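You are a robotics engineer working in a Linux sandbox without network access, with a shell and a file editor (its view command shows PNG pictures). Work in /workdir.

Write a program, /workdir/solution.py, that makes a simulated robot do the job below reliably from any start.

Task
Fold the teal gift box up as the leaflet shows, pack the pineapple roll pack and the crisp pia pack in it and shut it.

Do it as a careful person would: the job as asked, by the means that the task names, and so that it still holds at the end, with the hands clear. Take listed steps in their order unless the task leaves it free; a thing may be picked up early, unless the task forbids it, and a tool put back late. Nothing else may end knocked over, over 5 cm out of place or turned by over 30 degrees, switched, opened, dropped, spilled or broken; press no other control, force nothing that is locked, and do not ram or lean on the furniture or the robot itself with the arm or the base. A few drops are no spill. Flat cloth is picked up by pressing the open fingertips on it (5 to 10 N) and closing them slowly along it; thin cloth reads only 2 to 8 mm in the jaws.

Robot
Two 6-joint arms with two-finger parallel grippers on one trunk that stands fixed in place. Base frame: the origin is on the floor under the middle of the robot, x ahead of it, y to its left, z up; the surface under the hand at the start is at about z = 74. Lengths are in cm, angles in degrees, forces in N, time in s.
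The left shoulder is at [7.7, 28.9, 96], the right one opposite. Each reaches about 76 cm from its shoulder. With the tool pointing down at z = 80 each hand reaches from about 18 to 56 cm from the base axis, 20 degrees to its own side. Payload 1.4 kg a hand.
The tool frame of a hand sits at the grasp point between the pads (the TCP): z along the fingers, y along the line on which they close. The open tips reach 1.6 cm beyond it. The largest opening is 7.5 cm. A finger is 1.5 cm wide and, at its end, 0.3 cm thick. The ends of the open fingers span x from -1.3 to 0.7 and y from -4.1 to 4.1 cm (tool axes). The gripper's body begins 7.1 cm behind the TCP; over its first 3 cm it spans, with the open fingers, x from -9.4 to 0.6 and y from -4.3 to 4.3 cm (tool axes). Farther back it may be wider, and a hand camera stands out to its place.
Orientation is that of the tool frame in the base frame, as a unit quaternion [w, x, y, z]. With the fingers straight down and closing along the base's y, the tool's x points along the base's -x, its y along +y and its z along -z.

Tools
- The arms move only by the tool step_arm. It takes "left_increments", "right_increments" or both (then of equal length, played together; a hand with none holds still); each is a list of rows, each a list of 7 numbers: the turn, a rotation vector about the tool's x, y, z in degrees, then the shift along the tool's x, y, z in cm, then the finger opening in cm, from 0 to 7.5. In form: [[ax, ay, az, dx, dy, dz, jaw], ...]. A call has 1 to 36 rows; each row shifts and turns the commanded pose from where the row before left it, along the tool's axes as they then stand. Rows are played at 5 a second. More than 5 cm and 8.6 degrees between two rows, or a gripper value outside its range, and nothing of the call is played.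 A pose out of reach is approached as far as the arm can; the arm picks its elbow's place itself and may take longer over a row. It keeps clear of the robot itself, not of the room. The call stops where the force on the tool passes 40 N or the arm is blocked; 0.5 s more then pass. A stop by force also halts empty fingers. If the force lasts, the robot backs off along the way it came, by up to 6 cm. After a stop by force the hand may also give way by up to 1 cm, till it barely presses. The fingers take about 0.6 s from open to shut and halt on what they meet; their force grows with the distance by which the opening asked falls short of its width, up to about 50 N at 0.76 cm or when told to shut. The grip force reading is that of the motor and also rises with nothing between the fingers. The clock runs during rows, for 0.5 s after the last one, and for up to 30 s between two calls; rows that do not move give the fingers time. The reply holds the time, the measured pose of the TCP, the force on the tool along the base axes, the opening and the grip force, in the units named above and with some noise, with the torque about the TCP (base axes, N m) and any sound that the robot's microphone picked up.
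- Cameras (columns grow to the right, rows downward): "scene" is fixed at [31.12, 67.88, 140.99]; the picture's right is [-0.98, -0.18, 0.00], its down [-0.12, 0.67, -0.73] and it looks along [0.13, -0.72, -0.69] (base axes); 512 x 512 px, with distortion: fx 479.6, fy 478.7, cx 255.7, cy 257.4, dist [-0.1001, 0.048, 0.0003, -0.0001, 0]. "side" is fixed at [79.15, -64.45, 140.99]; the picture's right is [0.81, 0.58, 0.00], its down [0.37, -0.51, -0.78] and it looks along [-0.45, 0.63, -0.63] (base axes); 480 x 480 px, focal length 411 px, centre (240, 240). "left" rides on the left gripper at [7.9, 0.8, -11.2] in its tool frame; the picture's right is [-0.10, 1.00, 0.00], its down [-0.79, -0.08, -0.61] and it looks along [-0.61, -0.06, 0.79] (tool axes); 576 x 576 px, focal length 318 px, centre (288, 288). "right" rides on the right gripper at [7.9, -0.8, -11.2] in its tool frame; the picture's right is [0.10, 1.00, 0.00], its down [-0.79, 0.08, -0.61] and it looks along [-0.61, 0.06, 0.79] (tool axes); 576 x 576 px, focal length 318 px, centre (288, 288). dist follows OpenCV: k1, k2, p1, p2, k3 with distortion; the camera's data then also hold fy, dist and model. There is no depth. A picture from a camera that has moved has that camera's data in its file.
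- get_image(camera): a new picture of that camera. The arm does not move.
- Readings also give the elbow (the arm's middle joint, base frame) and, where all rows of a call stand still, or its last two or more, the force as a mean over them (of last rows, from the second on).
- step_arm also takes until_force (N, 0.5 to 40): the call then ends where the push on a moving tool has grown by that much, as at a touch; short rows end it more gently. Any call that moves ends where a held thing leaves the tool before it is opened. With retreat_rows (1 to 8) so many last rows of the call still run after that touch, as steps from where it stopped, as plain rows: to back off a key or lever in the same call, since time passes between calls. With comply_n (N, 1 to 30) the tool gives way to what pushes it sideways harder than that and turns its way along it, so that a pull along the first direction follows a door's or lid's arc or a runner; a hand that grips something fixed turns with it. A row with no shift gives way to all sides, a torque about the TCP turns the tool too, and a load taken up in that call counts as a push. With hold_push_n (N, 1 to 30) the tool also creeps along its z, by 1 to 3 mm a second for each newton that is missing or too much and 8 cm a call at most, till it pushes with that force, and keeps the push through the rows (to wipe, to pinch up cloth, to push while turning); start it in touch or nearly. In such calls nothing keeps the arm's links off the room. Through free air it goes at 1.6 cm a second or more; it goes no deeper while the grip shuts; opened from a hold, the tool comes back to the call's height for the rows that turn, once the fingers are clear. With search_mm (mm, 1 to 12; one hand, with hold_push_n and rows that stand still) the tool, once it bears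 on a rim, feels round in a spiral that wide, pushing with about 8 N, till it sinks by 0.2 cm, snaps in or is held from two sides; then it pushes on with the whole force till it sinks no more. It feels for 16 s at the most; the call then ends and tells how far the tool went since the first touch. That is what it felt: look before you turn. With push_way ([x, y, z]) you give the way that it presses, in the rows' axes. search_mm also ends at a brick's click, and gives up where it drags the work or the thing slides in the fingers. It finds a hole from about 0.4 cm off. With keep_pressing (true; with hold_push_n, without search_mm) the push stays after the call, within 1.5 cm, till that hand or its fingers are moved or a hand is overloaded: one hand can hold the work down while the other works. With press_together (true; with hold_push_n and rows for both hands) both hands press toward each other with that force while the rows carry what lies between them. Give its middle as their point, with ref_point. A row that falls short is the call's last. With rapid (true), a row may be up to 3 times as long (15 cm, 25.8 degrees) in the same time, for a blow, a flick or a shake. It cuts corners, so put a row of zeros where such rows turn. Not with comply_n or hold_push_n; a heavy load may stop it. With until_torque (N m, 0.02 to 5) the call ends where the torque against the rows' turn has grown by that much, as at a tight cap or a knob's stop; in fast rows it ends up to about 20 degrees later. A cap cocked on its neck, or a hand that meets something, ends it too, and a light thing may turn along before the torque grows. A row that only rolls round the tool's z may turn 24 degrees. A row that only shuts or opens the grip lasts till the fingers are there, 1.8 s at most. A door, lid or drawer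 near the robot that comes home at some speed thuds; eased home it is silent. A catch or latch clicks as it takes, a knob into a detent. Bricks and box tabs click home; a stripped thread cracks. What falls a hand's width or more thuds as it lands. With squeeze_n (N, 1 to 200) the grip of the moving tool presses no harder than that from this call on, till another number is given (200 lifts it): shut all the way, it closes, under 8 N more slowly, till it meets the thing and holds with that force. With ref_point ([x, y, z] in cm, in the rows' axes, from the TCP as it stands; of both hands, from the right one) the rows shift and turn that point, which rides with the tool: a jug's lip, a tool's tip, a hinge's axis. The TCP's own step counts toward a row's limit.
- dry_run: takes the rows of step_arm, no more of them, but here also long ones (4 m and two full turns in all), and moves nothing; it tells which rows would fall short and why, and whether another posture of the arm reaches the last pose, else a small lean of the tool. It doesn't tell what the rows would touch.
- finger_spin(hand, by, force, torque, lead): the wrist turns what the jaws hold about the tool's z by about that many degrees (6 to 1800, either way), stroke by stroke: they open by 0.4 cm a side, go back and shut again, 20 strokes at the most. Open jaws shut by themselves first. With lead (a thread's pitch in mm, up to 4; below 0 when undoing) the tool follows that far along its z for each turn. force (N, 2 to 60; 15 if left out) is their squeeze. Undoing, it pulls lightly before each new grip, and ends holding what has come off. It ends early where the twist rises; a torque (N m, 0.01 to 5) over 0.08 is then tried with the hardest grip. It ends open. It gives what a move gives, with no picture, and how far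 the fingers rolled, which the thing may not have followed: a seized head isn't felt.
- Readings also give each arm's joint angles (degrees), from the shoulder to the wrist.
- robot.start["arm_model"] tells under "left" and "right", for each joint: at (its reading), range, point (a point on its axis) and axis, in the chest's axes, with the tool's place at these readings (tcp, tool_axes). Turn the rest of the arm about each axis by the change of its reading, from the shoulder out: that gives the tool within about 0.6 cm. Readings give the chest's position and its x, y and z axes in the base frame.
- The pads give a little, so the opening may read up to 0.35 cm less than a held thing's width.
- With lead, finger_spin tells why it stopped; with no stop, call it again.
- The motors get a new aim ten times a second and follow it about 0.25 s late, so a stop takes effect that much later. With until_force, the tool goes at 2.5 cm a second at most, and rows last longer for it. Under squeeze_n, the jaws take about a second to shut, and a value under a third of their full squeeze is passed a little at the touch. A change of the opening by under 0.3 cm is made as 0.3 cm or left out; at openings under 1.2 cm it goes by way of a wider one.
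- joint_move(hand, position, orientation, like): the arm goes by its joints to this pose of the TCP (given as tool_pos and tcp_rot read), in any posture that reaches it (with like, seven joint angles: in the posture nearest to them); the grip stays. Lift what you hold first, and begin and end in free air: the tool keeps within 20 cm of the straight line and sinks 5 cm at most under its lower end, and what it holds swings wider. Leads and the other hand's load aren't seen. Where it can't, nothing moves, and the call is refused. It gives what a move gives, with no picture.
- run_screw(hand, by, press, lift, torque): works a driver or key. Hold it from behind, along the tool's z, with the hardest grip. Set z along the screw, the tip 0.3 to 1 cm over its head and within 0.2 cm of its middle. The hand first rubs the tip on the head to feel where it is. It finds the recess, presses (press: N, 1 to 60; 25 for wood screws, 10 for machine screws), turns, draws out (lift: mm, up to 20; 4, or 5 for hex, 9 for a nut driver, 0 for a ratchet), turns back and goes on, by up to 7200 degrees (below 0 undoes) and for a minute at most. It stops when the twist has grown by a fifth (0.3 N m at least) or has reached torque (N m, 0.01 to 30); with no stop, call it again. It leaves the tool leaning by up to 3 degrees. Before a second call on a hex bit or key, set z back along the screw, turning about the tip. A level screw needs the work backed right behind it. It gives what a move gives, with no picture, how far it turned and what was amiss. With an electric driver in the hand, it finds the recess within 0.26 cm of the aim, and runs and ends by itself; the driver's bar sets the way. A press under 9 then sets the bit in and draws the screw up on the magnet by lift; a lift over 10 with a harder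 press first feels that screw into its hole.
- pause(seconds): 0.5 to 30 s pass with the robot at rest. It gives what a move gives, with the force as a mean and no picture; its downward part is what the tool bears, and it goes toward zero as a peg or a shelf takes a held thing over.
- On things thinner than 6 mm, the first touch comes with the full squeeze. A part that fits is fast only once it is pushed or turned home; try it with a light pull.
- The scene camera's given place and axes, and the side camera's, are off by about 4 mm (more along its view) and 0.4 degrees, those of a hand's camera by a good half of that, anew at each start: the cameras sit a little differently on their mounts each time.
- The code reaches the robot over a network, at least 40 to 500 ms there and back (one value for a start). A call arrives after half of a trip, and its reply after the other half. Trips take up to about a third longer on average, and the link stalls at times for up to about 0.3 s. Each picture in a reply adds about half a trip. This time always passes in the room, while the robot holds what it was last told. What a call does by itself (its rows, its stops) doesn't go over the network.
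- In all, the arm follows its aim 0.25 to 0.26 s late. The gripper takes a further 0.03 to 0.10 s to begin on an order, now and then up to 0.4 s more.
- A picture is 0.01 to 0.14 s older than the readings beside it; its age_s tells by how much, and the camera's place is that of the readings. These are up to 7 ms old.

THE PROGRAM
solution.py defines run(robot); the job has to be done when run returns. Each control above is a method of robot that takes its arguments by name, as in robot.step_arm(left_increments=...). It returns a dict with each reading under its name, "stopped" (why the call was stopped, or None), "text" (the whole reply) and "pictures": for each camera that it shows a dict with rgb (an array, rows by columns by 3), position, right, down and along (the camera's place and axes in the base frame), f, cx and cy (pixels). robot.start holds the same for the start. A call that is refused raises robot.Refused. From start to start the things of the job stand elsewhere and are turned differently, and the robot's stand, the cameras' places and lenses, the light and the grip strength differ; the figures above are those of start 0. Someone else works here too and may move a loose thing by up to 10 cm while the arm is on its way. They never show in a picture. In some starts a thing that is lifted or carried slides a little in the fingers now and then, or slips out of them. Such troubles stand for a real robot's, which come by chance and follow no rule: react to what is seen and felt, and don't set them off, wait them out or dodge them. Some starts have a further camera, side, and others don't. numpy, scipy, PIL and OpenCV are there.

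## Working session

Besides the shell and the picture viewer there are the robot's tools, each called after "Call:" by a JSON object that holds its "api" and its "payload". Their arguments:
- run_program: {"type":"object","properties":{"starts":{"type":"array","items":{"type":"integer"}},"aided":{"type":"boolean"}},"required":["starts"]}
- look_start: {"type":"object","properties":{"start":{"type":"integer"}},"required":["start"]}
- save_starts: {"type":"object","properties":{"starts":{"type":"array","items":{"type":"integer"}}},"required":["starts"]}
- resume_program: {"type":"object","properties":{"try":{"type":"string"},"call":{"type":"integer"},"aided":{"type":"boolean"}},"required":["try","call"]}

Start 0 reads:
clock: 0.0
left_tool_pos: [30.81, 11.4, 95.03]
left_tcp_rot: [-0.012, 0.006, 1.0, 0.003]
left_contact_force: [0.1, -0.7, 0.0]
left_wrist_torque: [0.0, 0.01, 0.01]
left_width: 7.51
left_gripper_force: 0.1
left_joint angles: [32.3, 17.9, 0.0, 90.9, 72.6, 89.5, 31.6]
left_elbow: [14.52, 24.6, 121.1]
right_tool_pos: [36.01, -15.8, 95.09]
right_tcp_rot: [-0.001, -0.004, 1.0, 0.004]
right_contact_force: [-0.4, 0.0, 0.1]
right_wrist_torque: [0.01, 0.01, -0.03]
right_width: 7.51
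right_gripper_force: 0.0
right_joint angles: [22.2, 22.3, 0.0, 84.5, 73.2, 89.5, 21.8]
right_elbow: [17.12, -25.49, 120.41]
chest position: [-0.01, 0.0, 95.99]
chest axes: [[1.0, 0.0, 0.0], [0.0, 1.0, 0.0], [0.0, 0.0, 1.0]]
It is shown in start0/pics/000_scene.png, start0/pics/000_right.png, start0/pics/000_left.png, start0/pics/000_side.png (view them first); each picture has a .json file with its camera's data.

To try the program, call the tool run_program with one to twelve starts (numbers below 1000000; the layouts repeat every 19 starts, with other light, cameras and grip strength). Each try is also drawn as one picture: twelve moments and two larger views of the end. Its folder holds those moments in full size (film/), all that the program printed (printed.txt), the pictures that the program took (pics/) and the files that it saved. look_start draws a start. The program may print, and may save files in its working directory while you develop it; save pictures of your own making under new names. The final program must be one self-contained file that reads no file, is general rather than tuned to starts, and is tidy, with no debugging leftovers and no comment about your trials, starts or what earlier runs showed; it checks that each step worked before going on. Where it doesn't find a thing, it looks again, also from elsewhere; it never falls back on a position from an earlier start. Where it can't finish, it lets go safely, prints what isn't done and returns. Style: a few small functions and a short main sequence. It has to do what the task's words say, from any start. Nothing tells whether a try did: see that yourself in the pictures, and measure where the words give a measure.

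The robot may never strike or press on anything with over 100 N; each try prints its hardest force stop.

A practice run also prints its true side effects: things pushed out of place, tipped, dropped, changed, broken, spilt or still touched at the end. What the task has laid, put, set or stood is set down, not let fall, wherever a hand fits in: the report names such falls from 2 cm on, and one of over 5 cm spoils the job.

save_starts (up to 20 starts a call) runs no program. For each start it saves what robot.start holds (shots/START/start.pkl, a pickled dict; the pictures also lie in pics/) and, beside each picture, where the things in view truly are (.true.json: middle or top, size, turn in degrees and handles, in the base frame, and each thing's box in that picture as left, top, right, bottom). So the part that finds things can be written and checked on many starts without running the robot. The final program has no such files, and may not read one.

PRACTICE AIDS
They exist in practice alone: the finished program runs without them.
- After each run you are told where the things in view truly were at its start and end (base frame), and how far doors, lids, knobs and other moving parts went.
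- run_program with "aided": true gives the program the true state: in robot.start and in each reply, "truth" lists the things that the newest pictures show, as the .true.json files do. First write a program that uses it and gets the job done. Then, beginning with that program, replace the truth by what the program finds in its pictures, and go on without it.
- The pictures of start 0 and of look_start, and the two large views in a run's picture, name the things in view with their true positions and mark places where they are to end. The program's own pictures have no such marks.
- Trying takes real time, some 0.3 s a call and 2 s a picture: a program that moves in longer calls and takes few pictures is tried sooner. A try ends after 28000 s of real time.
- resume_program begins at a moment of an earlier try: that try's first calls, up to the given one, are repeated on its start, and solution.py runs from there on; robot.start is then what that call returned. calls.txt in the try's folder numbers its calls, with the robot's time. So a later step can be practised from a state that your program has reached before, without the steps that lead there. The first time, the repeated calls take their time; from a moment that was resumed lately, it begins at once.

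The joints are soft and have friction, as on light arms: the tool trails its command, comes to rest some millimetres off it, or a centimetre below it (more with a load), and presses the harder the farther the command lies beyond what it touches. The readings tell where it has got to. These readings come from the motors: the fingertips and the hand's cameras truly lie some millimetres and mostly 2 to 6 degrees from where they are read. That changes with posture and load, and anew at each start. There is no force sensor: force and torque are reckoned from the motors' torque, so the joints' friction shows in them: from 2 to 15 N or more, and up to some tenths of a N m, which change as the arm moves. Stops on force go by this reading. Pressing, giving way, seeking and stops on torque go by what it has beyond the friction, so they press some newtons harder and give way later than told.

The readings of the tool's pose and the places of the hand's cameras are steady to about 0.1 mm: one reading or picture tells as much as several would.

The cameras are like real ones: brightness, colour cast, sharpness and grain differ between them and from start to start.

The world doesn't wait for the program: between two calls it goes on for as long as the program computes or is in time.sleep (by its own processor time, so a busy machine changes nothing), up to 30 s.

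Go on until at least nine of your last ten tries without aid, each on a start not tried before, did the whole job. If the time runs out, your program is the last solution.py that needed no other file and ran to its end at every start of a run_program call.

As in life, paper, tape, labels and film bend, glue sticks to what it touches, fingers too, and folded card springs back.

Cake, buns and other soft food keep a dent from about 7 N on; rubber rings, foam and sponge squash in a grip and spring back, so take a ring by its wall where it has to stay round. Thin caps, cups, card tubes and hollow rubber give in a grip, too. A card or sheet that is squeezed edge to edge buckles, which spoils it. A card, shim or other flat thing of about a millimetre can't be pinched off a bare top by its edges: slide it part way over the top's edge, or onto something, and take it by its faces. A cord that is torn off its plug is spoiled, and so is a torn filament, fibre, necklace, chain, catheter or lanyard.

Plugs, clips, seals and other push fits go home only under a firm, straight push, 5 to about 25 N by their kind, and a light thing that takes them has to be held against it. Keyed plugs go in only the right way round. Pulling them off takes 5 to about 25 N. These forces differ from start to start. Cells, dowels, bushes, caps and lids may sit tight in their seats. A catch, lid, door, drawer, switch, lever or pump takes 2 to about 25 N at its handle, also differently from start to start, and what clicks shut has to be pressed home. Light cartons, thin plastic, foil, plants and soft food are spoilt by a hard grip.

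```bash
cd /workdir; ls -laR . | head -50; cat start0/pics/*.json; nproc; free -g; python3 -V
```

```text
.:
total 16
drwxr-xr-x  4 agent agent 4096 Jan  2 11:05 .
drwxr-xr-x 22 root  root  4096 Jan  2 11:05 ..
drwxr-xr-x  2 agent agent 4096 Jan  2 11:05 pics
drwxr-xr-x  3 agent agent 4096 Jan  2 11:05 start0

./pics:
total 8
drwxr-xr-x 2 agent agent 4096 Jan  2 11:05 .
drwxr-xr-x 4 agent agent 4096 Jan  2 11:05 ..

./start0:
total 12
drwxr-xr-x 3 agent agent 4096 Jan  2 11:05 .
drwxr-xr-x 4 agent agent 4096 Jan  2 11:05 ..
drwxr-xr-x 2 agent agent 4096 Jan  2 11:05 pics

./start0/pics:
total 1724
drwxr-xr-x 2 agent agent   4096 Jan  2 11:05 .
drwxr-xr-x 3 agent agent   4096 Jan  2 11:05 ..
-rw-r--r-- 1 agent agent    197 Jan  1  1970 000_left.json
-rw-r--r-- 1 agent agent 455445 Jan  1  1970 000_left.png
-rw-r--r-- 1 agent agent    197 Jan  1  1970 000_right.json
-rw-r--r-- 1 agent agent 487850 Jan  1  1970 000_right.png
-rw-r--r-- 1 agent agent    275 Jan  1  1970 000_scene.json
-rw-r--r-- 1 agent agent 389616 Jan  1  1970 000_scene.png
-rw-r--r-- 1 agent agent    196 Jan  1  1970 000_side.json
-rw-r--r-- 1 agent agent 396444 Jan  1  1970 000_side.png
{"position": [23.08, 12.17, 106.36], "right": [0.1106, 0.9939, 0.0026], "down": [0.8006, -0.0907, 0.5924], "along": [0.5889, -0.0635, -0.8057], "f": 317.5, "cx": 288.0, "cy": 288.0, "age_s": 0.021}{"position": [28.14, -16.82, 106.29], "right": [-0.1037, 0.9946, 0.0094], "down": [0.7877, 0.0763, 0.6112], "along": [0.6072, 0.0708, -0.7914], "f": 317.5, "cx": 288.0, "cy": 288.0, "age_s": 0.043}{"position": [31.12, 67.88, 140.99], "right": [-0.9837, -0.1799, 0.0], "down": [-0.1234, 0.6746, -0.7278], "along": [0.1309, -0.7159, -0.6858], "f": 479.6, "cx": 255.7, "cy": 257.4, "fy": 478.7, "dist": [-0.1001, 0.048, 0.0003, -0.0001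, 0], "model": "radial", "age_s": 0.082}{"position": [79.15, -64.45, 140.99], "right": [0.8116, 0.5842, 0.0], "down": [0.3671, -0.5101, -0.7778], "along": [-0.4544, 0.6313, -0.6285], "f": 410.9, "cx": 240.0, "cy": 240.0, "age_s": 0.063}2
               total        used        free      shared  buff/cache   available
Mem:               3           0           3           0           0           3
Swap:              0           0           0
Python 3.13.15
```

View /workdir/start0/pics/000_scene.png

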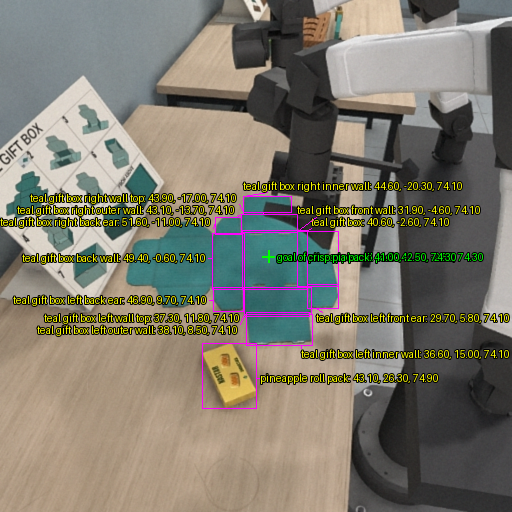

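View /workdir/start0/pics/000_right.png

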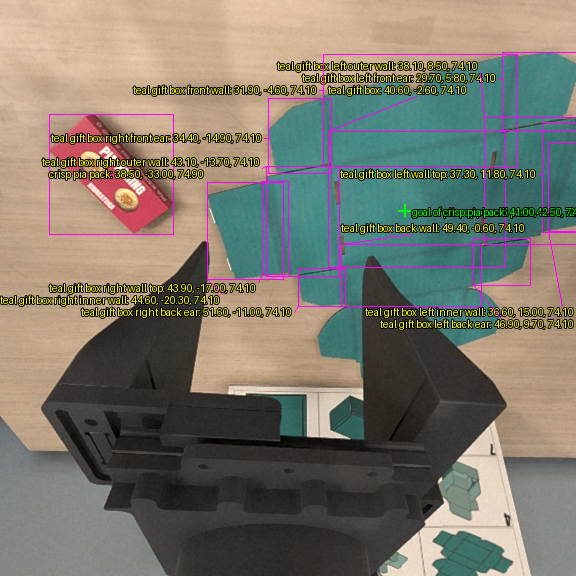

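View /workdir/start0/pics/000_left.png

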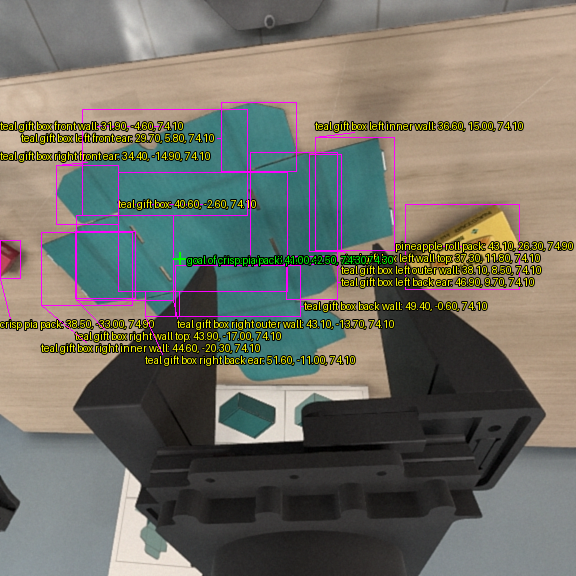

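View /workdir/start0/pics/000_side.png

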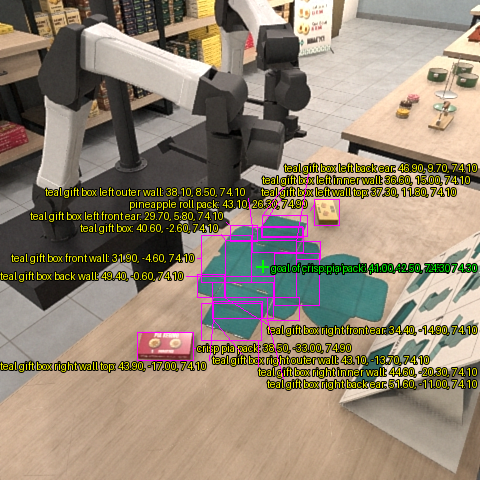

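Call:
{"api": "save_starts", "payload": {"starts": [0,1,2,3,4,5,6,7,8,9,10,11,12,13,14,15,16,17,18]}}

```text
shots/0: start.pkl, pics/000_scene.true.json, pics/000_right.true.json, pics/000_left.true.json, pics/000_side.true.json
shots/1: start.pkl, pics/000_scene.true.json, pics/000_right.true.json, pics/000_left.true.json, pics/000_side.true.json
shots/2: start.pkl, pics/000_scene.true.json, pics/000_right.true.json, pics/000_left.true.json, pics/000_side.true.json
shots/3: start.pkl, pics/000_scene.true.json, pics/000_right.true.json, pics/000_left.true.json, pics/000_side.true.json
shots/4: start.pkl, pics/000_scene.true.json, pics/000_right.true.json, pics/000_left.true.json, pics/000_side.true.json
shots/5: start.pkl, pics/000_scene.true.json, pics/000_right.true.json, pics/000_left.true.json, pics/000_side.true.json
shots/6: start.pkl, pics/000_scene.true.json, pics/000_right.true.json, pics/000_left.true.json, pics/000_side.true.json
shots/7: start.pkl, pics/000_scene.true.json, pics/000_right.true.json, pics/000_left.true.json, pics/000_side.true.json
shots/8: start.pkl, pics/000_scene.true.json, pics/000_right.true.json, pics/000_left.true.json, pics/000_side.true.json
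shots/9: start.pkl, pics/000_scene.true.json, pics/000_right.true.json, pics/000_left.true.json, pics/000_side.true.json
shots/10: start.pkl, pics/000_scene.true.json, pics/000_right.true.json, pics/000_left.true.json, pics/000_side.true.json
shots/11: start.pkl, pics/000_scene.true.json, pics/000_right.true.json, pics/000_left.true.json, pics/000_side.true.json
shots/12: start.pkl, pics/000_scene.true.json, pics/000_right.true.json, pics/000_left.true.json, pics/000_side.true.json
shots/13: start.pkl, pics/000_scene.true.json, pics/000_right.true.json, pics/000_left.true.json, pics/000_side.true.json
shots/14: start.pkl, pics/000_scene.true.json, pics/000_right.true.json, pics/000_left.true.json, pics/000_side.true.json
shots/15: start.pkl, pics/000_scene.true.json, pics/000_right.true.json, pics/000_left.true.json, pics/000_side.true.json
shots/16: start.pkl, pics/000_scene.true.json, pics/000_right.true.json, pics/000_left.true.json, pics/000_side.true.json
shots/17: start.pkl, pics/000_scene.true.json, pics/000_right.true.json, pics/000_left.true.json, pics/000_side.true.json
shots/18: start.pkl, pics/000_scene.true.json, pics/000_right.true.json, pics/000_left.true.json, pics/000_side.true.json
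```

```bash
cd /workdir; ls shots/0 shots/0/pics; for f in shots/0/pics/*.true.json; do echo $f; cat $f; echo; done; python3 -c "
import pickle
d=pickle.load(open('shots/0/start.pkl','rb'))
for k,v in d.items():
    if k=='pictures':
        for c,p in v.items(): print(c,{a:(b if a!='rgb' else b.shape) for a,b in p.items()})
    else: print(k,repr(v))
"
```

```text
shots/0:
pics
start.pkl

shots/0/pics:
000_left.json
000_left.png
000_left.true.json
000_right.json
000_right.png
000_right.true.json
000_scene.json
000_scene.png
000_scene.true.json
000_side.json
000_side.png
000_side.true.json
shots/0/pics/000_left.true.json
{"time_s": 0.0, "things": [{"name": "teal gift box", "centre": [40.6, -2.6, 74.1], "size": [16.6, 11.8, 0.3], "yaw": -77.0, "tilt": 0, "foot_top_z": [74.0, 74.3], "box": [118, 172, 287, 291]}, {"name": "pineapple roll pack", "centre": [43.1, 26.3, 74.9], "size": [10.0, 5.2, 1.8], "yaw": -55.0, "tilt": 0, "foot_top_z": [74.0, 75.8], "box": [405, 204, 519, 289]}, {"name": "teal gift box inside", "top": [41.0, -2.5, 74.3], "size": [12.2, 9.1], "yaw": -77.0}, {"name": "crisp pia pack", "centre": [38.5, -33.0, 74.9], "size": [10.0, 5.2, 1.8], "yaw": 35.0, "tilt": 0, "foot_top_z": [74.0, 75.8], "box": [0, 240, 20, 278]}, {"name": "teal gift box right front ear", "centre": [34.4, -14.9, 74.1], "handles": [[35.2, -16.9, 74.1]], "moves": "turns", "axis": [-0.98, -0.22, 0.0], "pivot": [33.6, -12.4, 74.1], "now": -0.0, "shut_open": [90.0, 0.0], "box": [56, 165, 118, 224]}, {"name": "teal gift box left front ear", "centre": [29.7, 5.8, 74.1], "handles": [[29.6, 7.9, 74.1]], "moves": "turns", "axis": [0.98, 0.22, 0.0], "pivot": [30.0, 3.2, 74.1], "now": -0.0, "shut_open": [90.0, 0.0], "box": [221, 102, 296, 171]}, {"name": "teal gift box left wall top", "centre": [37.3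, 11.8, 74.1], "moves": "turns", "axis": [0.98, 0.22, 0.0], "pivot": [37.4, 11.4, 74.1], "now": 0.0, "shut_open": [90.0, 0.0], "box": [309, 154, 341, 251]}, {"name": "teal gift box right outer wall", "centre": [43.1, -13.7, 74.1], "moves": "turns", "axis": [-0.98, -0.22, 0.0], "pivot": [42.5, -10.7, 74.1], "now": -0.0, "shut_open": [90.0, 0.0], "box": [76, 215, 173, 300]}, {"name": "teal gift box left outer wall", "centre": [38.1, 8.5, 74.1], "moves": "turns", "axis": [0.98, 0.22, 0.0], "pivot": [38.8, 5.5, 74.1], "now": -0.0, "shut_open": [90.0, 0.0], "box": [250, 152, 337, 264]}, {"name": "teal gift box left inner wall", "centre": [36.6, 15.0, 74.1], "handles": [[36.1, 17.2, 74.1]], "moves": "turns", "axis": [0.98, 0.22, 0.0], "pivot": [37.3, 12.1, 74.1], "now": 0.0, "shut_open": [90.0, 0.0], "box": [315, 137, 394, 250]}, {"name": "teal gift box right wall top", "centre": [43.9, -17.0, 74.1], "moves": "turns", "axis": [-0.98, -0.22, 0.0], "pivot": [43.8, -16.7, 74.1], "now": 0.0, "shut_open": [90.0, 0.0], "box": [75, 231, 135, 298]}, {"name": "teal gift box right inner wall", "centre": [44.6, -20.3, 74.1], "handles": [[45.1, -22.5, 74.1]], "moves": "turns", "axis": [-0.98, -0.22, 0.0], "pivot": [44.0, -17.4, 74.1], "now": 0.0, "shut_open": [90.0, 0.0], "box": [41, 232, 132, 305]}, {"name": "teal gift box front wall", "centre": [31.9, -4.6, 74.1], "moves": "turns", "axis": [-0.22, 0.98, 0.0], "pivot": [34.9, -3.9, 74.1], "now": 0.0, "shut_open": [90.0, 0.0], "box": [82, 109, 247, 215]}, {"name": "teal gift box right back ear", "centre": [51.6, -11.0, 74.1], "handles": [[51.7, -13.1, 74.1]], "moves": "turns", "axis": [-0.98, -0.22, 0.0], "pivot": [51.2, -8.4, 74.1], "now": 0.0, "shut_open": [90.0, 0.0], "box": [145, 291, 179, 316]}, {"name": "teal gift box left back ear",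 "centre": [46.9, 9.7, 74.1], "handles": [[46.0, 11.6, 74.1]], "moves": "turns", "axis": [0.98, 0.22, 0.0], "pivot": [47.6, 7.2, 74.1], "now": 0.0, "shut_open": [90.0, 0.0], "box": [286, 256, 337, 299]}, {"name": "teal gift box back wall", "centre": [49.4, -0.6, 74.1], "moves": "turns", "axis": [0.22, -0.98, 0.0], "pivot": [46.4, -1.3, 74.1], "now": -0.0, "shut_open": [90.0, 0.0], "box": [175, 265, 300, 316]}]}
shots/0/pics/000_right.true.json
{"time_s": 0.0, "things": [{"name": "teal gift box", "centre": [40.6, -2.6, 74.1], "size": [16.6, 11.8, 0.3], "yaw": -77.0, "tilt": 0, "foot_top_z": [74.0, 74.3], "box": [328, 131, 505, 267]}, {"name": "pineapple roll pack", "centre": [43.1, 26.3, 74.9], "size": [10.0, 5.2, 1.8], "yaw": -55.0, "tilt": 0, "foot_top_z": [74.0, 75.8]}, {"name": "teal gift box inside", "top": [41.0, -2.5, 74.3], "size": [12.2, 9.1], "yaw": -77.0}, {"name": "crisp pia pack", "centre": [38.5, -33.0, 74.9], "size": [10.0, 5.2, 1.8], "yaw": 35.0, "tilt": 0, "foot_top_z": [74.0, 75.8], "box": [49, 114, 173, 234]}, {"name": "teal gift box right front ear", "centre": [34.4, -14.9, 74.1], "handles": [[35.2, -16.9, 74.1]], "moves": "turns", "axis": [-0.98, -0.22, 0.0], "pivot": [33.6, -12.4, 74.1], "now": -0.0, "shut_open": [90.0, 0.0], "box": [268, 98, 331, 173]}, {"name": "teal gift box left front ear", "centre": [29.7, 5.8, 74.1], "handles": [[29.6, 7.9, 74.1]], "moves": "turns", "axis": [0.98, 0.22, 0.0], "pivot": [30.0, 3.2, 74.1], "now": -0.0, "shut_open": [90.0, 0.0], "box": [502, 52, 576, 130]}, {"name": "teal gift box left wall top", "centre": [37.3, 11.8, 74.1], "moves": "turns", "axis": [0.98, 0.22, 0.0], "pivot": [37.4, 11.4, 74.1], "now": 0.0, "shut_open": [90.0, 0.0], "box": [542, 122, 576, 232]}, {"name": "teal gift box right outer wall", "centre":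 [43.1, -13.7, 74.1], "moves": "turns", "axis": [-0.98, -0.22, 0.0], "pivot": [42.5, -10.7, 74.1], "now": -0.0, "shut_open": [90.0, 0.0], "box": [266, 166, 339, 276]}, {"name": "teal gift box left outer wall", "centre": [38.1, 8.5, 74.1], "moves": "turns", "axis": [0.98, 0.22, 0.0], "pivot": [38.8, 5.5, 74.1], "now": -0.0, "shut_open": [90.0, 0.0], "box": [484, 117, 576, 244]}, {"name": "teal gift box left inner wall", "centre": [36.6, 15.0, 74.1], "handles": [[36.1, 17.2, 74.1]], "moves": "turns", "axis": [0.98, 0.22, 0.0], "pivot": [37.3, 12.1, 74.1], "now": 0.0, "shut_open": [90.0, 0.0], "box": [548, 142, 576, 231]}, {"name": "teal gift box right wall top", "centre": [43.9, -17.0, 74.1], "moves": "turns", "axis": [-0.98, -0.22, 0.0], "pivot": [43.8, -16.7, 74.1], "now": 0.0, "shut_open": [90.0, 0.0], "box": [262, 181, 288, 274]}, {"name": "teal gift box right inner wall", "centre": [44.6, -20.3, 74.1], "handles": [[45.1, -22.5, 74.1]], "moves": "turns", "axis": [-0.98, -0.22, 0.0], "pivot": [44.0, -17.4, 74.1], "now": 0.0, "shut_open": [90.0, 0.0], "box": [207, 182, 283, 279]}, {"name": "teal gift box front wall", "centre": [31.9, -4.6, 74.1], "moves": "turns", "axis": [-0.22, 0.98, 0.0], "pivot": [34.9, -3.9, 74.1], "now": 0.0, "shut_open": [90.0, 0.0], "box": [323, 54, 517, 166]}, {"name": "teal gift box right back ear", "centre": [51.6, -11.0, 74.1], "handles": [[51.7, -13.1, 74.1]], "moves": "turns", "axis": [-0.98, -0.22, 0.0], "pivot": [51.2, -8.4, 74.1], "now": 0.0, "shut_open": [90.0, 0.0], "box": [298, 268, 345, 306]}, {"name": "teal gift box left back ear", "centre": [46.9, 9.7, 74.1], "handles": [[46.0, 11.6, 74.1]], "moves": "turns", "axis": [0.98, 0.22, 0.0], "pivot": [47.6, 7.2, 74.1], "now": 0.0, "shut_open": [90.0, 0.0], "box": [473, 238, 530, 285]}, {"name":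 "teal gift box back wall", "centre": [49.4, -0.6, 74.1], "moves": "turns", "axis": [0.22, -0.98, 0.0], "pivot": [46.4, -1.3, 74.1], "now": -0.0, "shut_open": [90.0, 0.0], "box": [341, 244, 481, 306]}]}
shots/0/pics/000_scene.true.json
{"time_s": 0.0, "things": [{"name": "teal gift box", "centre": [40.6, -2.6, 74.1], "size": [16.6, 11.8, 0.3], "yaw": -77.0, "tilt": 0, "foot_top_z": [74.0, 74.3], "box": [242, 230, 307, 289]}, {"name": "pineapple roll pack", "centre": [43.1, 26.3, 74.9], "size": [10.0, 5.2, 1.8], "yaw": -55.0, "tilt": 0, "foot_top_z": [74.0, 75.8], "box": [202, 343, 256, 408]}, {"name": "teal gift box inside", "top": [41.0, -2.5, 74.3], "size": [12.2, 9.1], "yaw": -77.0}, {"name": "crisp pia pack", "centre": [38.5, -33.0, 74.9], "size": [10.0, 5.2, 1.8], "yaw": 35.0, "tilt": 0, "foot_top_z": [74.0, 75.8]}, {"name": "teal gift box right front ear", "centre": [34.4, -14.9, 74.1], "handles": [[35.2, -16.9, 74.1]], "moves": "turns", "axis": [-0.98, -0.22, 0.0], "pivot": [33.6, -12.4, 74.1], "now": -0.0, "shut_open": [90.0, 0.0]}, {"name": "teal gift box left front ear", "centre": [29.7, 5.8, 74.1], "handles": [[29.6, 7.9, 74.1]], "moves": "turns", "axis": [0.98, 0.22, 0.0], "pivot": [30.0, 3.2, 74.1], "now": -0.0, "shut_open": [90.0, 0.0], "box": [307, 284, 338, 308]}, {"name": "teal gift box left wall top", "centre": [37.3, 11.8, 74.1], "moves": "turns", "axis": [0.98, 0.22, 0.0], "pivot": [37.4, 11.4, 74.1], "now": 0.0, "shut_open": [90.0, 0.0], "box": [246, 312, 309, 316]}, {"name": "teal gift box right outer wall", "centre": [43.1, -13.7, 74.1], "moves": "turns", "axis": [-0.98, -0.22, 0.0], "pivot": [42.5, -10.7, 74.1], "now": -0.0, "shut_open": [90.0, 0.0], "box": [241, 214, 297, 232]}, {"name": "teal gift box left outer wall", "centre": [38.1, 8.5, 74.1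], "moves": "turns", "axis": [0.98, 0.22, 0.0], "pivot": [38.8, 5.5, 74.1], "now": -0.0, "shut_open": [90.0, 0.0], "box": [244, 287, 311, 314]}, {"name": "teal gift box left inner wall", "centre": [36.6, 15.0, 74.1], "handles": [[36.1, 17.2, 74.1]], "moves": "turns", "axis": [0.98, 0.22, 0.0], "pivot": [37.3, 12.1, 74.1], "now": 0.0, "shut_open": [90.0, 0.0], "box": [246, 314, 312, 345]}, {"name": "teal gift box right wall top", "centre": [43.9, -17.0, 74.1], "moves": "turns", "axis": [-0.98, -0.22, 0.0], "pivot": [43.8, -16.7, 74.1], "now": 0.0, "shut_open": [90.0, 0.0], "box": [243, 212, 263, 214]}, {"name": "teal gift box right inner wall", "centre": [44.6, -20.3, 74.1], "handles": [[45.1, -22.5, 74.1]], "moves": "turns", "axis": [-0.98, -0.22, 0.0], "pivot": [44.0, -17.4, 74.1], "now": 0.0, "shut_open": [90.0, 0.0], "box": [243, 196, 291, 212]}, {"name": "teal gift box front wall", "centre": [31.9, -4.6, 74.1], "moves": "turns", "axis": [-0.22, 0.98, 0.0], "pivot": [34.9, -3.9, 74.1], "now": 0.0, "shut_open": [90.0, 0.0], "box": [297, 231, 338, 286]}, {"name": "teal gift box right back ear", "centre": [51.6, -11.0, 74.1], "handles": [[51.7, -13.1, 74.1]], "moves": "turns", "axis": [-0.98, -0.22, 0.0], "pivot": [51.2, -8.4, 74.1], "now": 0.0, "shut_open": [90.0, 0.0], "box": [215, 217, 241, 234]}, {"name": "teal gift box left back ear", "centre": [46.9, 9.7, 74.1], "handles": [[46.0, 11.6, 74.1]], "moves": "turns", "axis": [0.98, 0.22, 0.0], "pivot": [47.6, 7.2, 74.1], "now": 0.0, "shut_open": [90.0, 0.0], "box": [213, 287, 243, 311]}, {"name": "teal gift box back wall", "centre": [49.4, -0.6, 74.1], "moves": "turns", "axis": [0.22, -0.98, 0.0], "pivot": [46.4, -1.3, 74.1], "now": -0.0, "shut_open": [90.0, 0.0], "box": [212, 233, 244, 289]}]}
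shots/0/pics/000_side.true.json
{"time_s": 0.0, "things": [{"name": "teal gift box", "centre": [40.6, -2.6, 74.1], "size": [16.6, 11.8, 0.3], "yaw": -77.0, "tilt": 0, "foot_top_z": [74.0, 74.3], "box": [225, 240, 296, 297]}, {"name": "pineapple roll pack", "centre": [43.1, 26.3, 74.9], "size": [10.0, 5.2, 1.8], "yaw": -55.0, "tilt": 0, "foot_top_z": [74.0, 75.8], "box": [314, 199, 339, 225]}, {"name": "teal gift box inside", "top": [41.0, -2.5, 74.3], "size": [12.2, 9.1], "yaw": -77.0}, {"name": "crisp pia pack", "centre": [38.5, -33.0, 74.9], "size": [10.0, 5.2, 1.8], "yaw": 35.0, "tilt": 0, "foot_top_z": [74.0, 75.8], "box": [137, 332, 193, 360]}, {"name": "teal gift box right front ear", "centre": [34.4, -14.9, 74.1], "handles": [[35.2, -16.9, 74.1]], "moves": "turns", "axis": [-0.98, -0.22, 0.0], "pivot": [33.6, -12.4, 74.1], "now": -0.0, "shut_open": [90.0, 0.0], "box": [197, 274, 224, 297]}, {"name": "teal gift box left front ear", "centre": [29.7, 5.8, 74.1], "handles": [[29.6, 7.9, 74.1]], "moves": "turns", "axis": [0.98, 0.22, 0.0], "pivot": [30.0, 3.2, 74.1], "now": -0.0, "shut_open": [90.0, 0.0], "box": [230, 225, 257, 241]}, {"name": "teal gift box left wall top", "centre": [37.3, 11.8, 74.1], "moves": "turns", "axis": [0.98, 0.22, 0.0], "pivot": [37.4, 11.4, 74.1], "now": 0.0, "shut_open": [90.0, 0.0], "box": [261, 226, 302, 237]}, {"name": "teal gift box right outer wall", "centre": [43.1, -13.7, 74.1], "moves": "turns", "axis": [-0.98, -0.22, 0.0], "pivot": [42.5, -10.7, 74.1], "now": -0.0, "shut_open": [90.0, 0.0], "box": [212, 282, 273, 318]}, {"name": "teal gift box left outer wall", "centre": [38.1, 8.5, 74.1], "moves": "turns", "axis": [0.98, 0.22, 0.0], "pivot": [38.8, 5.5, 74.1], "now": -0.0, "shut_open": [90.0, 0.0], "box": [252, 227, 303, 252]}, {"name":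 "teal gift box left inner wall", "centre": [36.6, 15.0, 74.1], "handles": [[36.1, 17.2, 74.1]], "moves": "turns", "axis": [0.98, 0.22, 0.0], "pivot": [37.3, 12.1, 74.1], "now": 0.0, "shut_open": [90.0, 0.0], "box": [262, 215, 307, 236]}, {"name": "teal gift box right wall top", "centre": [43.9, -17.0, 74.1], "moves": "turns", "axis": [-0.98, -0.22, 0.0], "pivot": [43.8, -16.7, 74.1], "now": 0.0, "shut_open": [90.0, 0.0], "box": [213, 301, 262, 318]}, {"name": "teal gift box right inner wall", "centre": [44.6, -20.3, 74.1], "handles": [[45.1, -22.5, 74.1]], "moves": "turns", "axis": [-0.98, -0.22, 0.0], "pivot": [44.0, -17.4, 74.1], "now": 0.0, "shut_open": [90.0, 0.0], "box": [201, 303, 261, 340]}, {"name": "teal gift box front wall", "centre": [31.9, -4.6, 74.1], "moves": "turns", "axis": [-0.22, 0.98, 0.0], "pivot": [34.9, -3.9, 74.1], "now": 0.0, "shut_open": [90.0, 0.0], "box": [201, 235, 251, 282]}, {"name": "teal gift box right back ear", "centre": [51.6, -11.0, 74.1], "handles": [[51.7, -13.1, 74.1]], "moves": "turns", "axis": [-0.98, -0.22, 0.0], "pivot": [51.2, -8.4, 74.1], "now": 0.0, "shut_open": [90.0, 0.0], "box": [267, 297, 299, 320]}, {"name": "teal gift box left back ear", "centre": [46.9, 9.7, 74.1], "handles": [[46.0, 11.6, 74.1]], "moves": "turns", "axis": [0.98, 0.22, 0.0], "pivot": [47.6, 7.2, 74.1], "now": 0.0, "shut_open": [90.0, 0.0], "box": [296, 241, 320, 259]}, {"name": "teal gift box back wall", "centre": [49.4, -0.6, 74.1], "moves": "turns", "axis": [0.22, -0.98, 0.0], "pivot": [46.4, -1.3, 74.1], "now": -0.0, "shut_open": [90.0, 0.0], "box": [274, 253, 319, 305]}]}
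stopped None
text 'clock: 0.0\nleft_tool_pos: [30.81, 11.4, 95.03]\nleft_tcp_rot: [-0.012, 0.006, 1.0, 0.003]\nleft_contact_force: [0.1, -0.7, 0.0]\nleft_wrist_torque: [0.0, 0.01, 0.01]\nleft_width: 7.51\nleft_gripper_force: 0.1\nleft_joint angles: [32.3, 17.9, 0.0, 90.9, 72.6, 89.5, 31.6]\nleft_elbow: [14.52, 24.6, 121.1]\nright_tool_pos: [36.01, -15.8, 95.09]\nright_tcp_rot: [-0.001, -0.004, 1.0, 0.004]\nright_contact_force: [-0.4, 0.0, 0.1]\nright_wrist_torque: [0.01, 0.01, -0.03]\nright_width: 7.51\nright_gripper_force: 0.0\nright_joint angles: [22.2, 22.3, 0.0, 84.5, 73.2, 89.5, 21.8]\nright_elbow: [17.12, -25.49, 120.41]\nchest position: [-0.01, 0.0, 95.99]\nchest axes: [[1.0, 0.0, 0.0], [0.0, 1.0, 0.0], [0.0, 0.0, 1.0]]'
clock 0.0
left_tool_pos [30.81, 11.4, 95.03]
left_tcp_rot [-0.012, 0.006, 1.0, 0.003]
left_contact_force [0.1, -0.7, 0.0]
left_wrist_torque [0.0, 0.01, 0.01]
left_width 7.51
left_gripper_force 0.1
left_joint angles [32.3, 17.9, 0.0, 90.9, 72.6, 89.5, 31.6]
left_elbow [14.52, 24.6, 121.1]
right_tool_pos [36.01, -15.8, 95.09]
right_tcp_rot [-0.001, -0.004, 1.0, 0.004]
right_contact_force [-0.4, 0.0, 0.1]
right_wrist_torque [0.01, 0.01, -0.03]
right_width 7.51
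right_gripper_force 0.0
right_joint angles [22.2, 22.3, 0.0, 84.5, 73.2, 89.5, 21.8]
right_elbow [17.12, -25.49, 120.41]
chest position [-0.01, 0.0, 95.99]
chest axes [[1.0, 0.0, 0.0], [0.0, 1.0, 0.0], [0.0, 0.0, 1.0]]
scene {'position': array([ 31.12,  67.88, 140.99]), 'right': array([-0.9837, -0.1799,  0.    ]), 'down': array([-0.1234,  0.6746, -0.7278]), 'along': array([ 0.1309, -0.7159, -0.6858]), 'f': 479.6, 'cx': 255.7, 'cy': 257.4, 'fy': 478.7, 'dist': array([-1.001e-01,  4.800e-02,  3.000e-04, -1.000e-04,  0.000e+00]), 'model': 'radial', 'age_s': 0.082, 'rgb': (512, 512, 3)}
right {'position': array([ 28.14, -16.82, 106.29]), 'right': array([-0.1037,  0.9946,  0.0094]), 'down': array([0.7877, 0.0763, 0.6112]), 'along': array([ 0.6072,  0.0708, -0.7914]), 'f': 317.5, 'cx': 288.0, 'cy': 288.0, 'age_s': 0.043, 'rgb': (576, 576, 3)}
left {'position': array([ 23.08,  12.17, 106.36]), 'right': array([0.1106, 0.9939, 0.0026]), 'down': array([ 0.8006, -0.0907,  0.5924]), 'along': array([ 0.5889, -0.0635, -0.8057]), 'f': 317.5, 'cx': 288.0, 'cy': 288.0, 'age_s': 0.021, 'rgb': (576, 576, 3)}
side {'position': array([ 79.15, -64.45, 140.99]), 'right': array([0.8116, 0.5842, 0.    ]), 'down': array([ 0.3671, -0.5101, -0.7778]), 'along': array([-0.4544,  0.6313, -0.6285]), 'f': 410.9, 'cx': 240.0, 'cy': 240.0, 'age_s': 0.063, 'rgb': (480, 480, 3)}
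arm_model {'left': {'at': [32.31, 17.87, 0.0, 90.86, 72.62, 89.5, 31.62], 'range': [[-148.0, 173.0], [-88.0, 118.0], [0.0, 0.0], [2.0, 175.0], [-88.0, 88.0], [2.0, 178.0], [-118.0, 118.0]], 'point': [[6.0, 30.0, -4.09], [7.69, 28.93, 0.0], [7.69, 28.93, 0.0], [14.54, 24.6, 25.13], [35.77, 11.16, 22.94], [38.96, 9.15, 15.45], [35.54, 11.28, 12.01]], 'axis': [[0.0, 0.0, -1.0], [0.5346, 0.8451, 0.0], [0.0, 0.0, 0.0], [0.5346, 0.8451, 0.0], [0.5346, 0.8451, 0.0], [0.8449, -0.5344, -0.0235], [0.0246, -0.0052, 0.9997]], 'slides': [False, False, False, False, False, False, False], 'tcp': [30.82, 11.4, -0.97], 'tool_axes': [[-0.9996, 0.012, 0.0246], [0.0121, 0.9999, 0.0049], [-0.0246, 0.0052, -0.9997]]}, 'right': {'at': [22.23, 22.3, 0.0, 84.45, 73.15, 89.48, 21.82], 'range': [[-148.0, 173.0], [-88.0, 118.0], [0.0, 0.0], [2.0, 175.0], [-88.0, 88.0], [2.0, 178.0], [-118.0, 118.0]], 'point': [[6.0, -30.0, -4.09], [7.85, -29.24, 0.0], [7.85, -29.24, 0.0], [17.12, -25.45, 24.43], [40.44, -15.92, 23.11], [44.11, -14.42, 15.72], [40.44, -15.89, 12.18]], 'axis': [[0.0, 0.0, 1.0], [-0.3784, 0.9257, 0.0], [0.0, 0.0, 0.0], [-0.3784, 0.9257, 0.0], [-0.3784, 0.9257, 0.0], [-0.9257, -0.3784, -0.0017], [-0.0019, 0.0091, -1.0]], 'slides': [False, False, False, False, False, False, False], 'tcp': [36.02, -15.8, -0.91], 'tool_axes': [[-1.0, -0.0072, 0.0018], [-0.0072, 0.9999, 0.0091], [-0.0019, 0.0091, -1.0]]}}
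```

```bash
cd /workdir; cat > /tmp/ov.py <<'E'
import json,glob,pickle,numpy as np,cv2
for s in range(19):
    d=pickle.load(open(f'shots/{s}/start.pkl','rb'))
    t=json.load(open(f'shots/{s}/pics/000_scene.true.json'))['things']
    allt={}
    for f in glob.glob(f'shots/{s}/pics/*.true.json'):
        for x in json.load(open(f))['things']: allt[x['name']]=x
    b=allt['teal gift box']
    print(s,list(d['pictures']),b['centre'],b['size'],b['yaw'],[(n[:5],x['centre'],x['size'],x['yaw']) for n,x in allt.items() if 'pack' in n],[n for n in allt if 'teal' not in n and 'pack' not in n], d['chest position'], d['left_tool_pos'],d['right_tool_pos'], np.round(d['pictures']['scene']['position']))
ims=[]
for s in range(19):
    im=cv2.imread(f'shots/{s}/pics/000_scene.png'); im=cv2.resize(im,(400,400)); cv2.putText(im,str(s),(5,25),0,1,(0,255,255),2); ims.append(im)
ims.append(np.zeros_like(ims[0]))
cv2.imwrite('/tmp/scenes.png',np.vstack([np.hstack(ims[i*5:i*5+5]) for i in range(4)]))
E
python3 /tmp/ov.py
```

```text
0 ['scene', 'right', 'left', 'side'] [40.6, -2.6, 74.1] [16.6, 11.8, 0.3] -77.0 [('pinea', [43.1, 26.3, 74.9], [10.0, 5.2, 1.8], -55.0), ('crisp', [38.5, -33.0, 74.9], [10.0, 5.2, 1.8], 35.0)] [] [-0.01, 0.0, 95.99] [30.81, 11.4, 95.03] [36.01, -15.8, 95.09] [ 31.  68. 141.]
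1 ['scene', 'right', 'left', 'side'] [39.1, 0.4, 74.1] [16.6, 11.8, 0.3] -118.0 [('pinea', [50.3, 37.1, 74.9], [10.0, 5.2, 1.8], -175.0), ('crisp', [29.6, -30.7, 74.9], [10.0, 5.2, 1.8], 137.0)] [] [-0.01, -0.01, 96.0] [31.84, 53.66, 95.22] [31.51, -10.68, 95.08] [ 60.  87. 145.]
2 ['scene', 'right', 'left', 'side'] [33.9, 9.9, 74.1] [16.6, 11.8, 0.3] -100.0 [('pinea', [54.3, 34.4, 74.9], [10.0, 5.2, 1.8], 66.0), ('crisp', [30.1, -18.4, 74.9], [10.0, 5.2, 1.8], -28.0)] [] [-0.02, 0.0, 96.01] [22.05, 50.88, 97.68] [26.57, -5.94, 95.0] [ 44.  89. 143.]
3 ['scene', 'right', 'left', 'side'] [37.6, -14.7, 74.1] [16.6, 11.8, 0.3] -78.0 [('pinea', [49.4, 26.7, 74.9], [10.0, 5.2, 1.8], -61.0), ('crisp', [59.5, -35.0, 74.9], [10.0, 5.2, 1.8], -114.0)] [] [-0.01, -0.0, 96.0] [29.27, 41.23, 97.35] [29.92, -25.67, 95.0] [ 56.  60. 162.]
4 ['scene', 'right', 'left', 'side'] [29.0, -3.9, 74.1] [16.6, 11.8, 0.3] -126.0 [('pinea', [30.8, 30.5, 74.9], [10.0, 5.2, 1.8], -60.0), ('crisp', [27.9, -35.3, 74.9], [10.0, 5.2, 1.8], -145.0)] [] [0.01, -0.01, 95.99] [26.8, 5.34, 98.97] [32.12, -22.8, 100.21] [  2.  63. 146.]
5 ['scene', 'right', 'left', 'side'] [31.3, 11.2, 74.1] [16.6, 11.8, 0.3] -72.0 [('pinea', [36.8, 38.0, 74.9], [10.0, 5.2, 1.8], 74.0), ('crisp', [31.4, -27.5, 74.9], [10.0, 5.2, 1.8], -92.0)] [] [-0.0, -0.01, 96.01] [29.91, 26.15, 99.59] [26.87, -3.89, 95.04] [  9. -67. 135.]
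6 ['scene', 'right', 'left', 'side'] [41.7, -7.7, 74.1] [16.6, 11.8, 0.3] -83.0 [('pinea', [47.8, 19.1, 74.9], [10.0, 5.2, 1.8], 153.0), ('crisp', [57.2, -32.4, 74.9], [10.0, 5.2, 1.8], -55.0)] [] [-0.01, 0.0, 96.02] [26.98, 4.27, 95.09] [28.77, -56.25, 95.17] [ 33.  53. 144.]
7 ['scene', 'right', 'left', 'side'] [48.2, 6.4, 74.1] [16.6, 11.8, 0.3] -158.0 [('pinea', [41.9, 35.2, 74.9], [10.0, 5.2, 1.8], -12.0), ('crisp', [41.4, -30.2, 74.9], [10.0, 5.2, 1.8], 67.0)] [] [-0.0, -0.0, 96.01] [33.39, 21.36, 97.91] [26.94, -6.95, 101.64] [ 32. -59. 156.]
8 ['scene', 'right', 'left', 'side'] [27.5, -6.9, 74.1] [16.6, 11.8, 0.3] -68.0 [('pinea', [29.7, 28.3, 74.9], [10.0, 5.2, 1.8], -104.0), ('crisp', [49.8, -31.3, 74.9], [10.0, 5.2, 1.8], -146.0)] [] [-0.01, 0.01, 96.0] [26.51, 5.63, 100.08] [35.41, -22.2, 95.02] [ 22. -78. 138.]
9 ['scene', 'right', 'left', 'side'] [33.3, 14.0, 74.1] [16.6, 11.8, 0.3] -105.0 [('pinea', [38.6, 42.9, 74.9], [10.0, 5.2, 1.8], -148.0), ('crisp', [37.7, -31.3, 74.9], [10.0, 5.2, 1.8], 93.0)] [] [-0.02, -0.0, 96.01] [31.96, 31.09, 95.06] [38.03, -43.72, 94.9] [ 19. -52. 165.]
10 ['scene', 'right', 'left', 'side'] [32.6, 8.4, 74.1] [16.6, 11.8, 0.3] -96.0 [('pinea', [23.6, 42.4, 74.9], [10.0, 5.2, 1.8], 67.0), ('crisp', [40.2, -23.1, 74.9], [10.0, 5.2, 1.8], -176.0)] [] [-0.0, 0.0, 96.01] [32.16, 23.19, 99.58] [26.87, -5.33, 95.12] [ 18.  87. 140.]
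11 ['scene', 'right', 'left', 'side'] [33.3, 8.8, 74.1] [16.6, 11.8, 0.3] -84.0 [('pinea', [29.5, 43.4, 74.9], [10.0, 5.2, 1.8], 21.0), ('crisp', [33.8, -28.7, 74.9], [10.0, 5.2, 1.8], -17.0)] [] [0.0, -0.01, 96.0] [32.55, 28.87, 100.52] [26.9, -5.12, 97.45] [ 14.  73. 154.]
12 ['scene', 'right', 'left', 'side'] [32.6, -0.6, 74.1] [16.6, 11.8, 0.3] -144.0 [('pinea', [53.4, 28.9, 74.9], [10.0, 5.2, 1.8], -47.0), ('crisp', [29.5, -30.9, 74.9], [10.0, 5.2, 1.8], -66.0)] [] [-0.03, 0.01, 96.0] [31.67, 9.89, 95.23] [25.1, -10.1, 100.7] [  9. -64. 148.]
13 ['scene', 'right', 'left', 'side'] [39.0, 6.1, 74.1] [16.6, 11.8, 0.3] -84.0 [('pinea', [51.3, 38.8, 74.9], [10.0, 5.2, 1.8], 54.0), ('crisp', [45.7, -29.1, 74.9], [10.0, 5.2, 1.8], -45.0)] [] [0.0, -0.01, 96.0] [35.18, 17.74, 95.12] [31.57, -10.06, 95.09] [  3.  97. 163.]
14 ['scene', 'right', 'left', 'side'] [43.9, 5.6, 74.1] [16.6, 11.8, 0.3] -108.0 [('pinea', [61.5, 30.3, 74.9], [10.0, 5.2, 1.8], -22.0), ('crisp', [43.2, -22.9, 74.9], [10.0, 5.2, 1.8], 22.0)] [] [0.01, 0.0, 96.0] [30.23, 55.13, 95.1] [26.15, -7.63, 97.74] [ -27. -148.  216.]
15 ['scene', 'right', 'left', 'side'] [29.5, -0.8, 74.1] [16.6, 11.8, 0.3] -122.0 [('pinea', [26.5, 34.2, 74.9], [10.0, 5.2, 1.8], 0.0), ('crisp', [37.0, -29.8, 74.9], [10.0, 5.2, 1.8], -163.0)] [] [-0.01, -0.01, 96.02] [29.78, 15.01, 100.61] [31.41, -11.25, 95.01] [ 16.  62. 156.]
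16 ['scene', 'right', 'left', 'side'] [29.3, 4.9, 74.1] [16.6, 11.8, 0.3] -99.0 [('pinea', [49.7, 23.1, 74.9], [10.0, 5.2, 1.8], 147.0), ('crisp', [43.3, -23.2, 74.9], [10.0, 5.2, 1.8], 15.0)] [] [0.0, 0.01, 96.0] [35.89, 16.62, 95.07] [32.34, -7.79, 95.07] [  4.  65. 141.]
17 ['scene', 'right', 'left', 'side'] [28.4, 9.1, 74.1] [16.6, 11.8, 0.3] -111.0 [('pinea', [35.7, 41.0, 74.9], [10.0, 5.2, 1.8], -96.0), ('crisp', [52.5, -18.5, 74.9], [10.0, 5.2, 1.8], -82.0)] [] [-0.0, 0.01, 96.0] [28.32, 27.68, 98.48] [37.54, -44.16, 94.88] [ 64.  70. 145.]
18 ['scene', 'right', 'left', 'side'] [28.0, 8.9, 74.1] [16.6, 11.8, 0.3] -68.0 [('pinea', [30.9, 32.3, 74.9], [10.0, 5.2, 1.8], 137.0), ('crisp', [21.3, -30.7, 74.9], [10.0, 5.2, 1.8], 106.0)] [] [-0.01, 0.01, 95.99] [32.16, 23.19, 98.2] [36.39, -46.15, 95.07] [ 23.  74. 135.]
```

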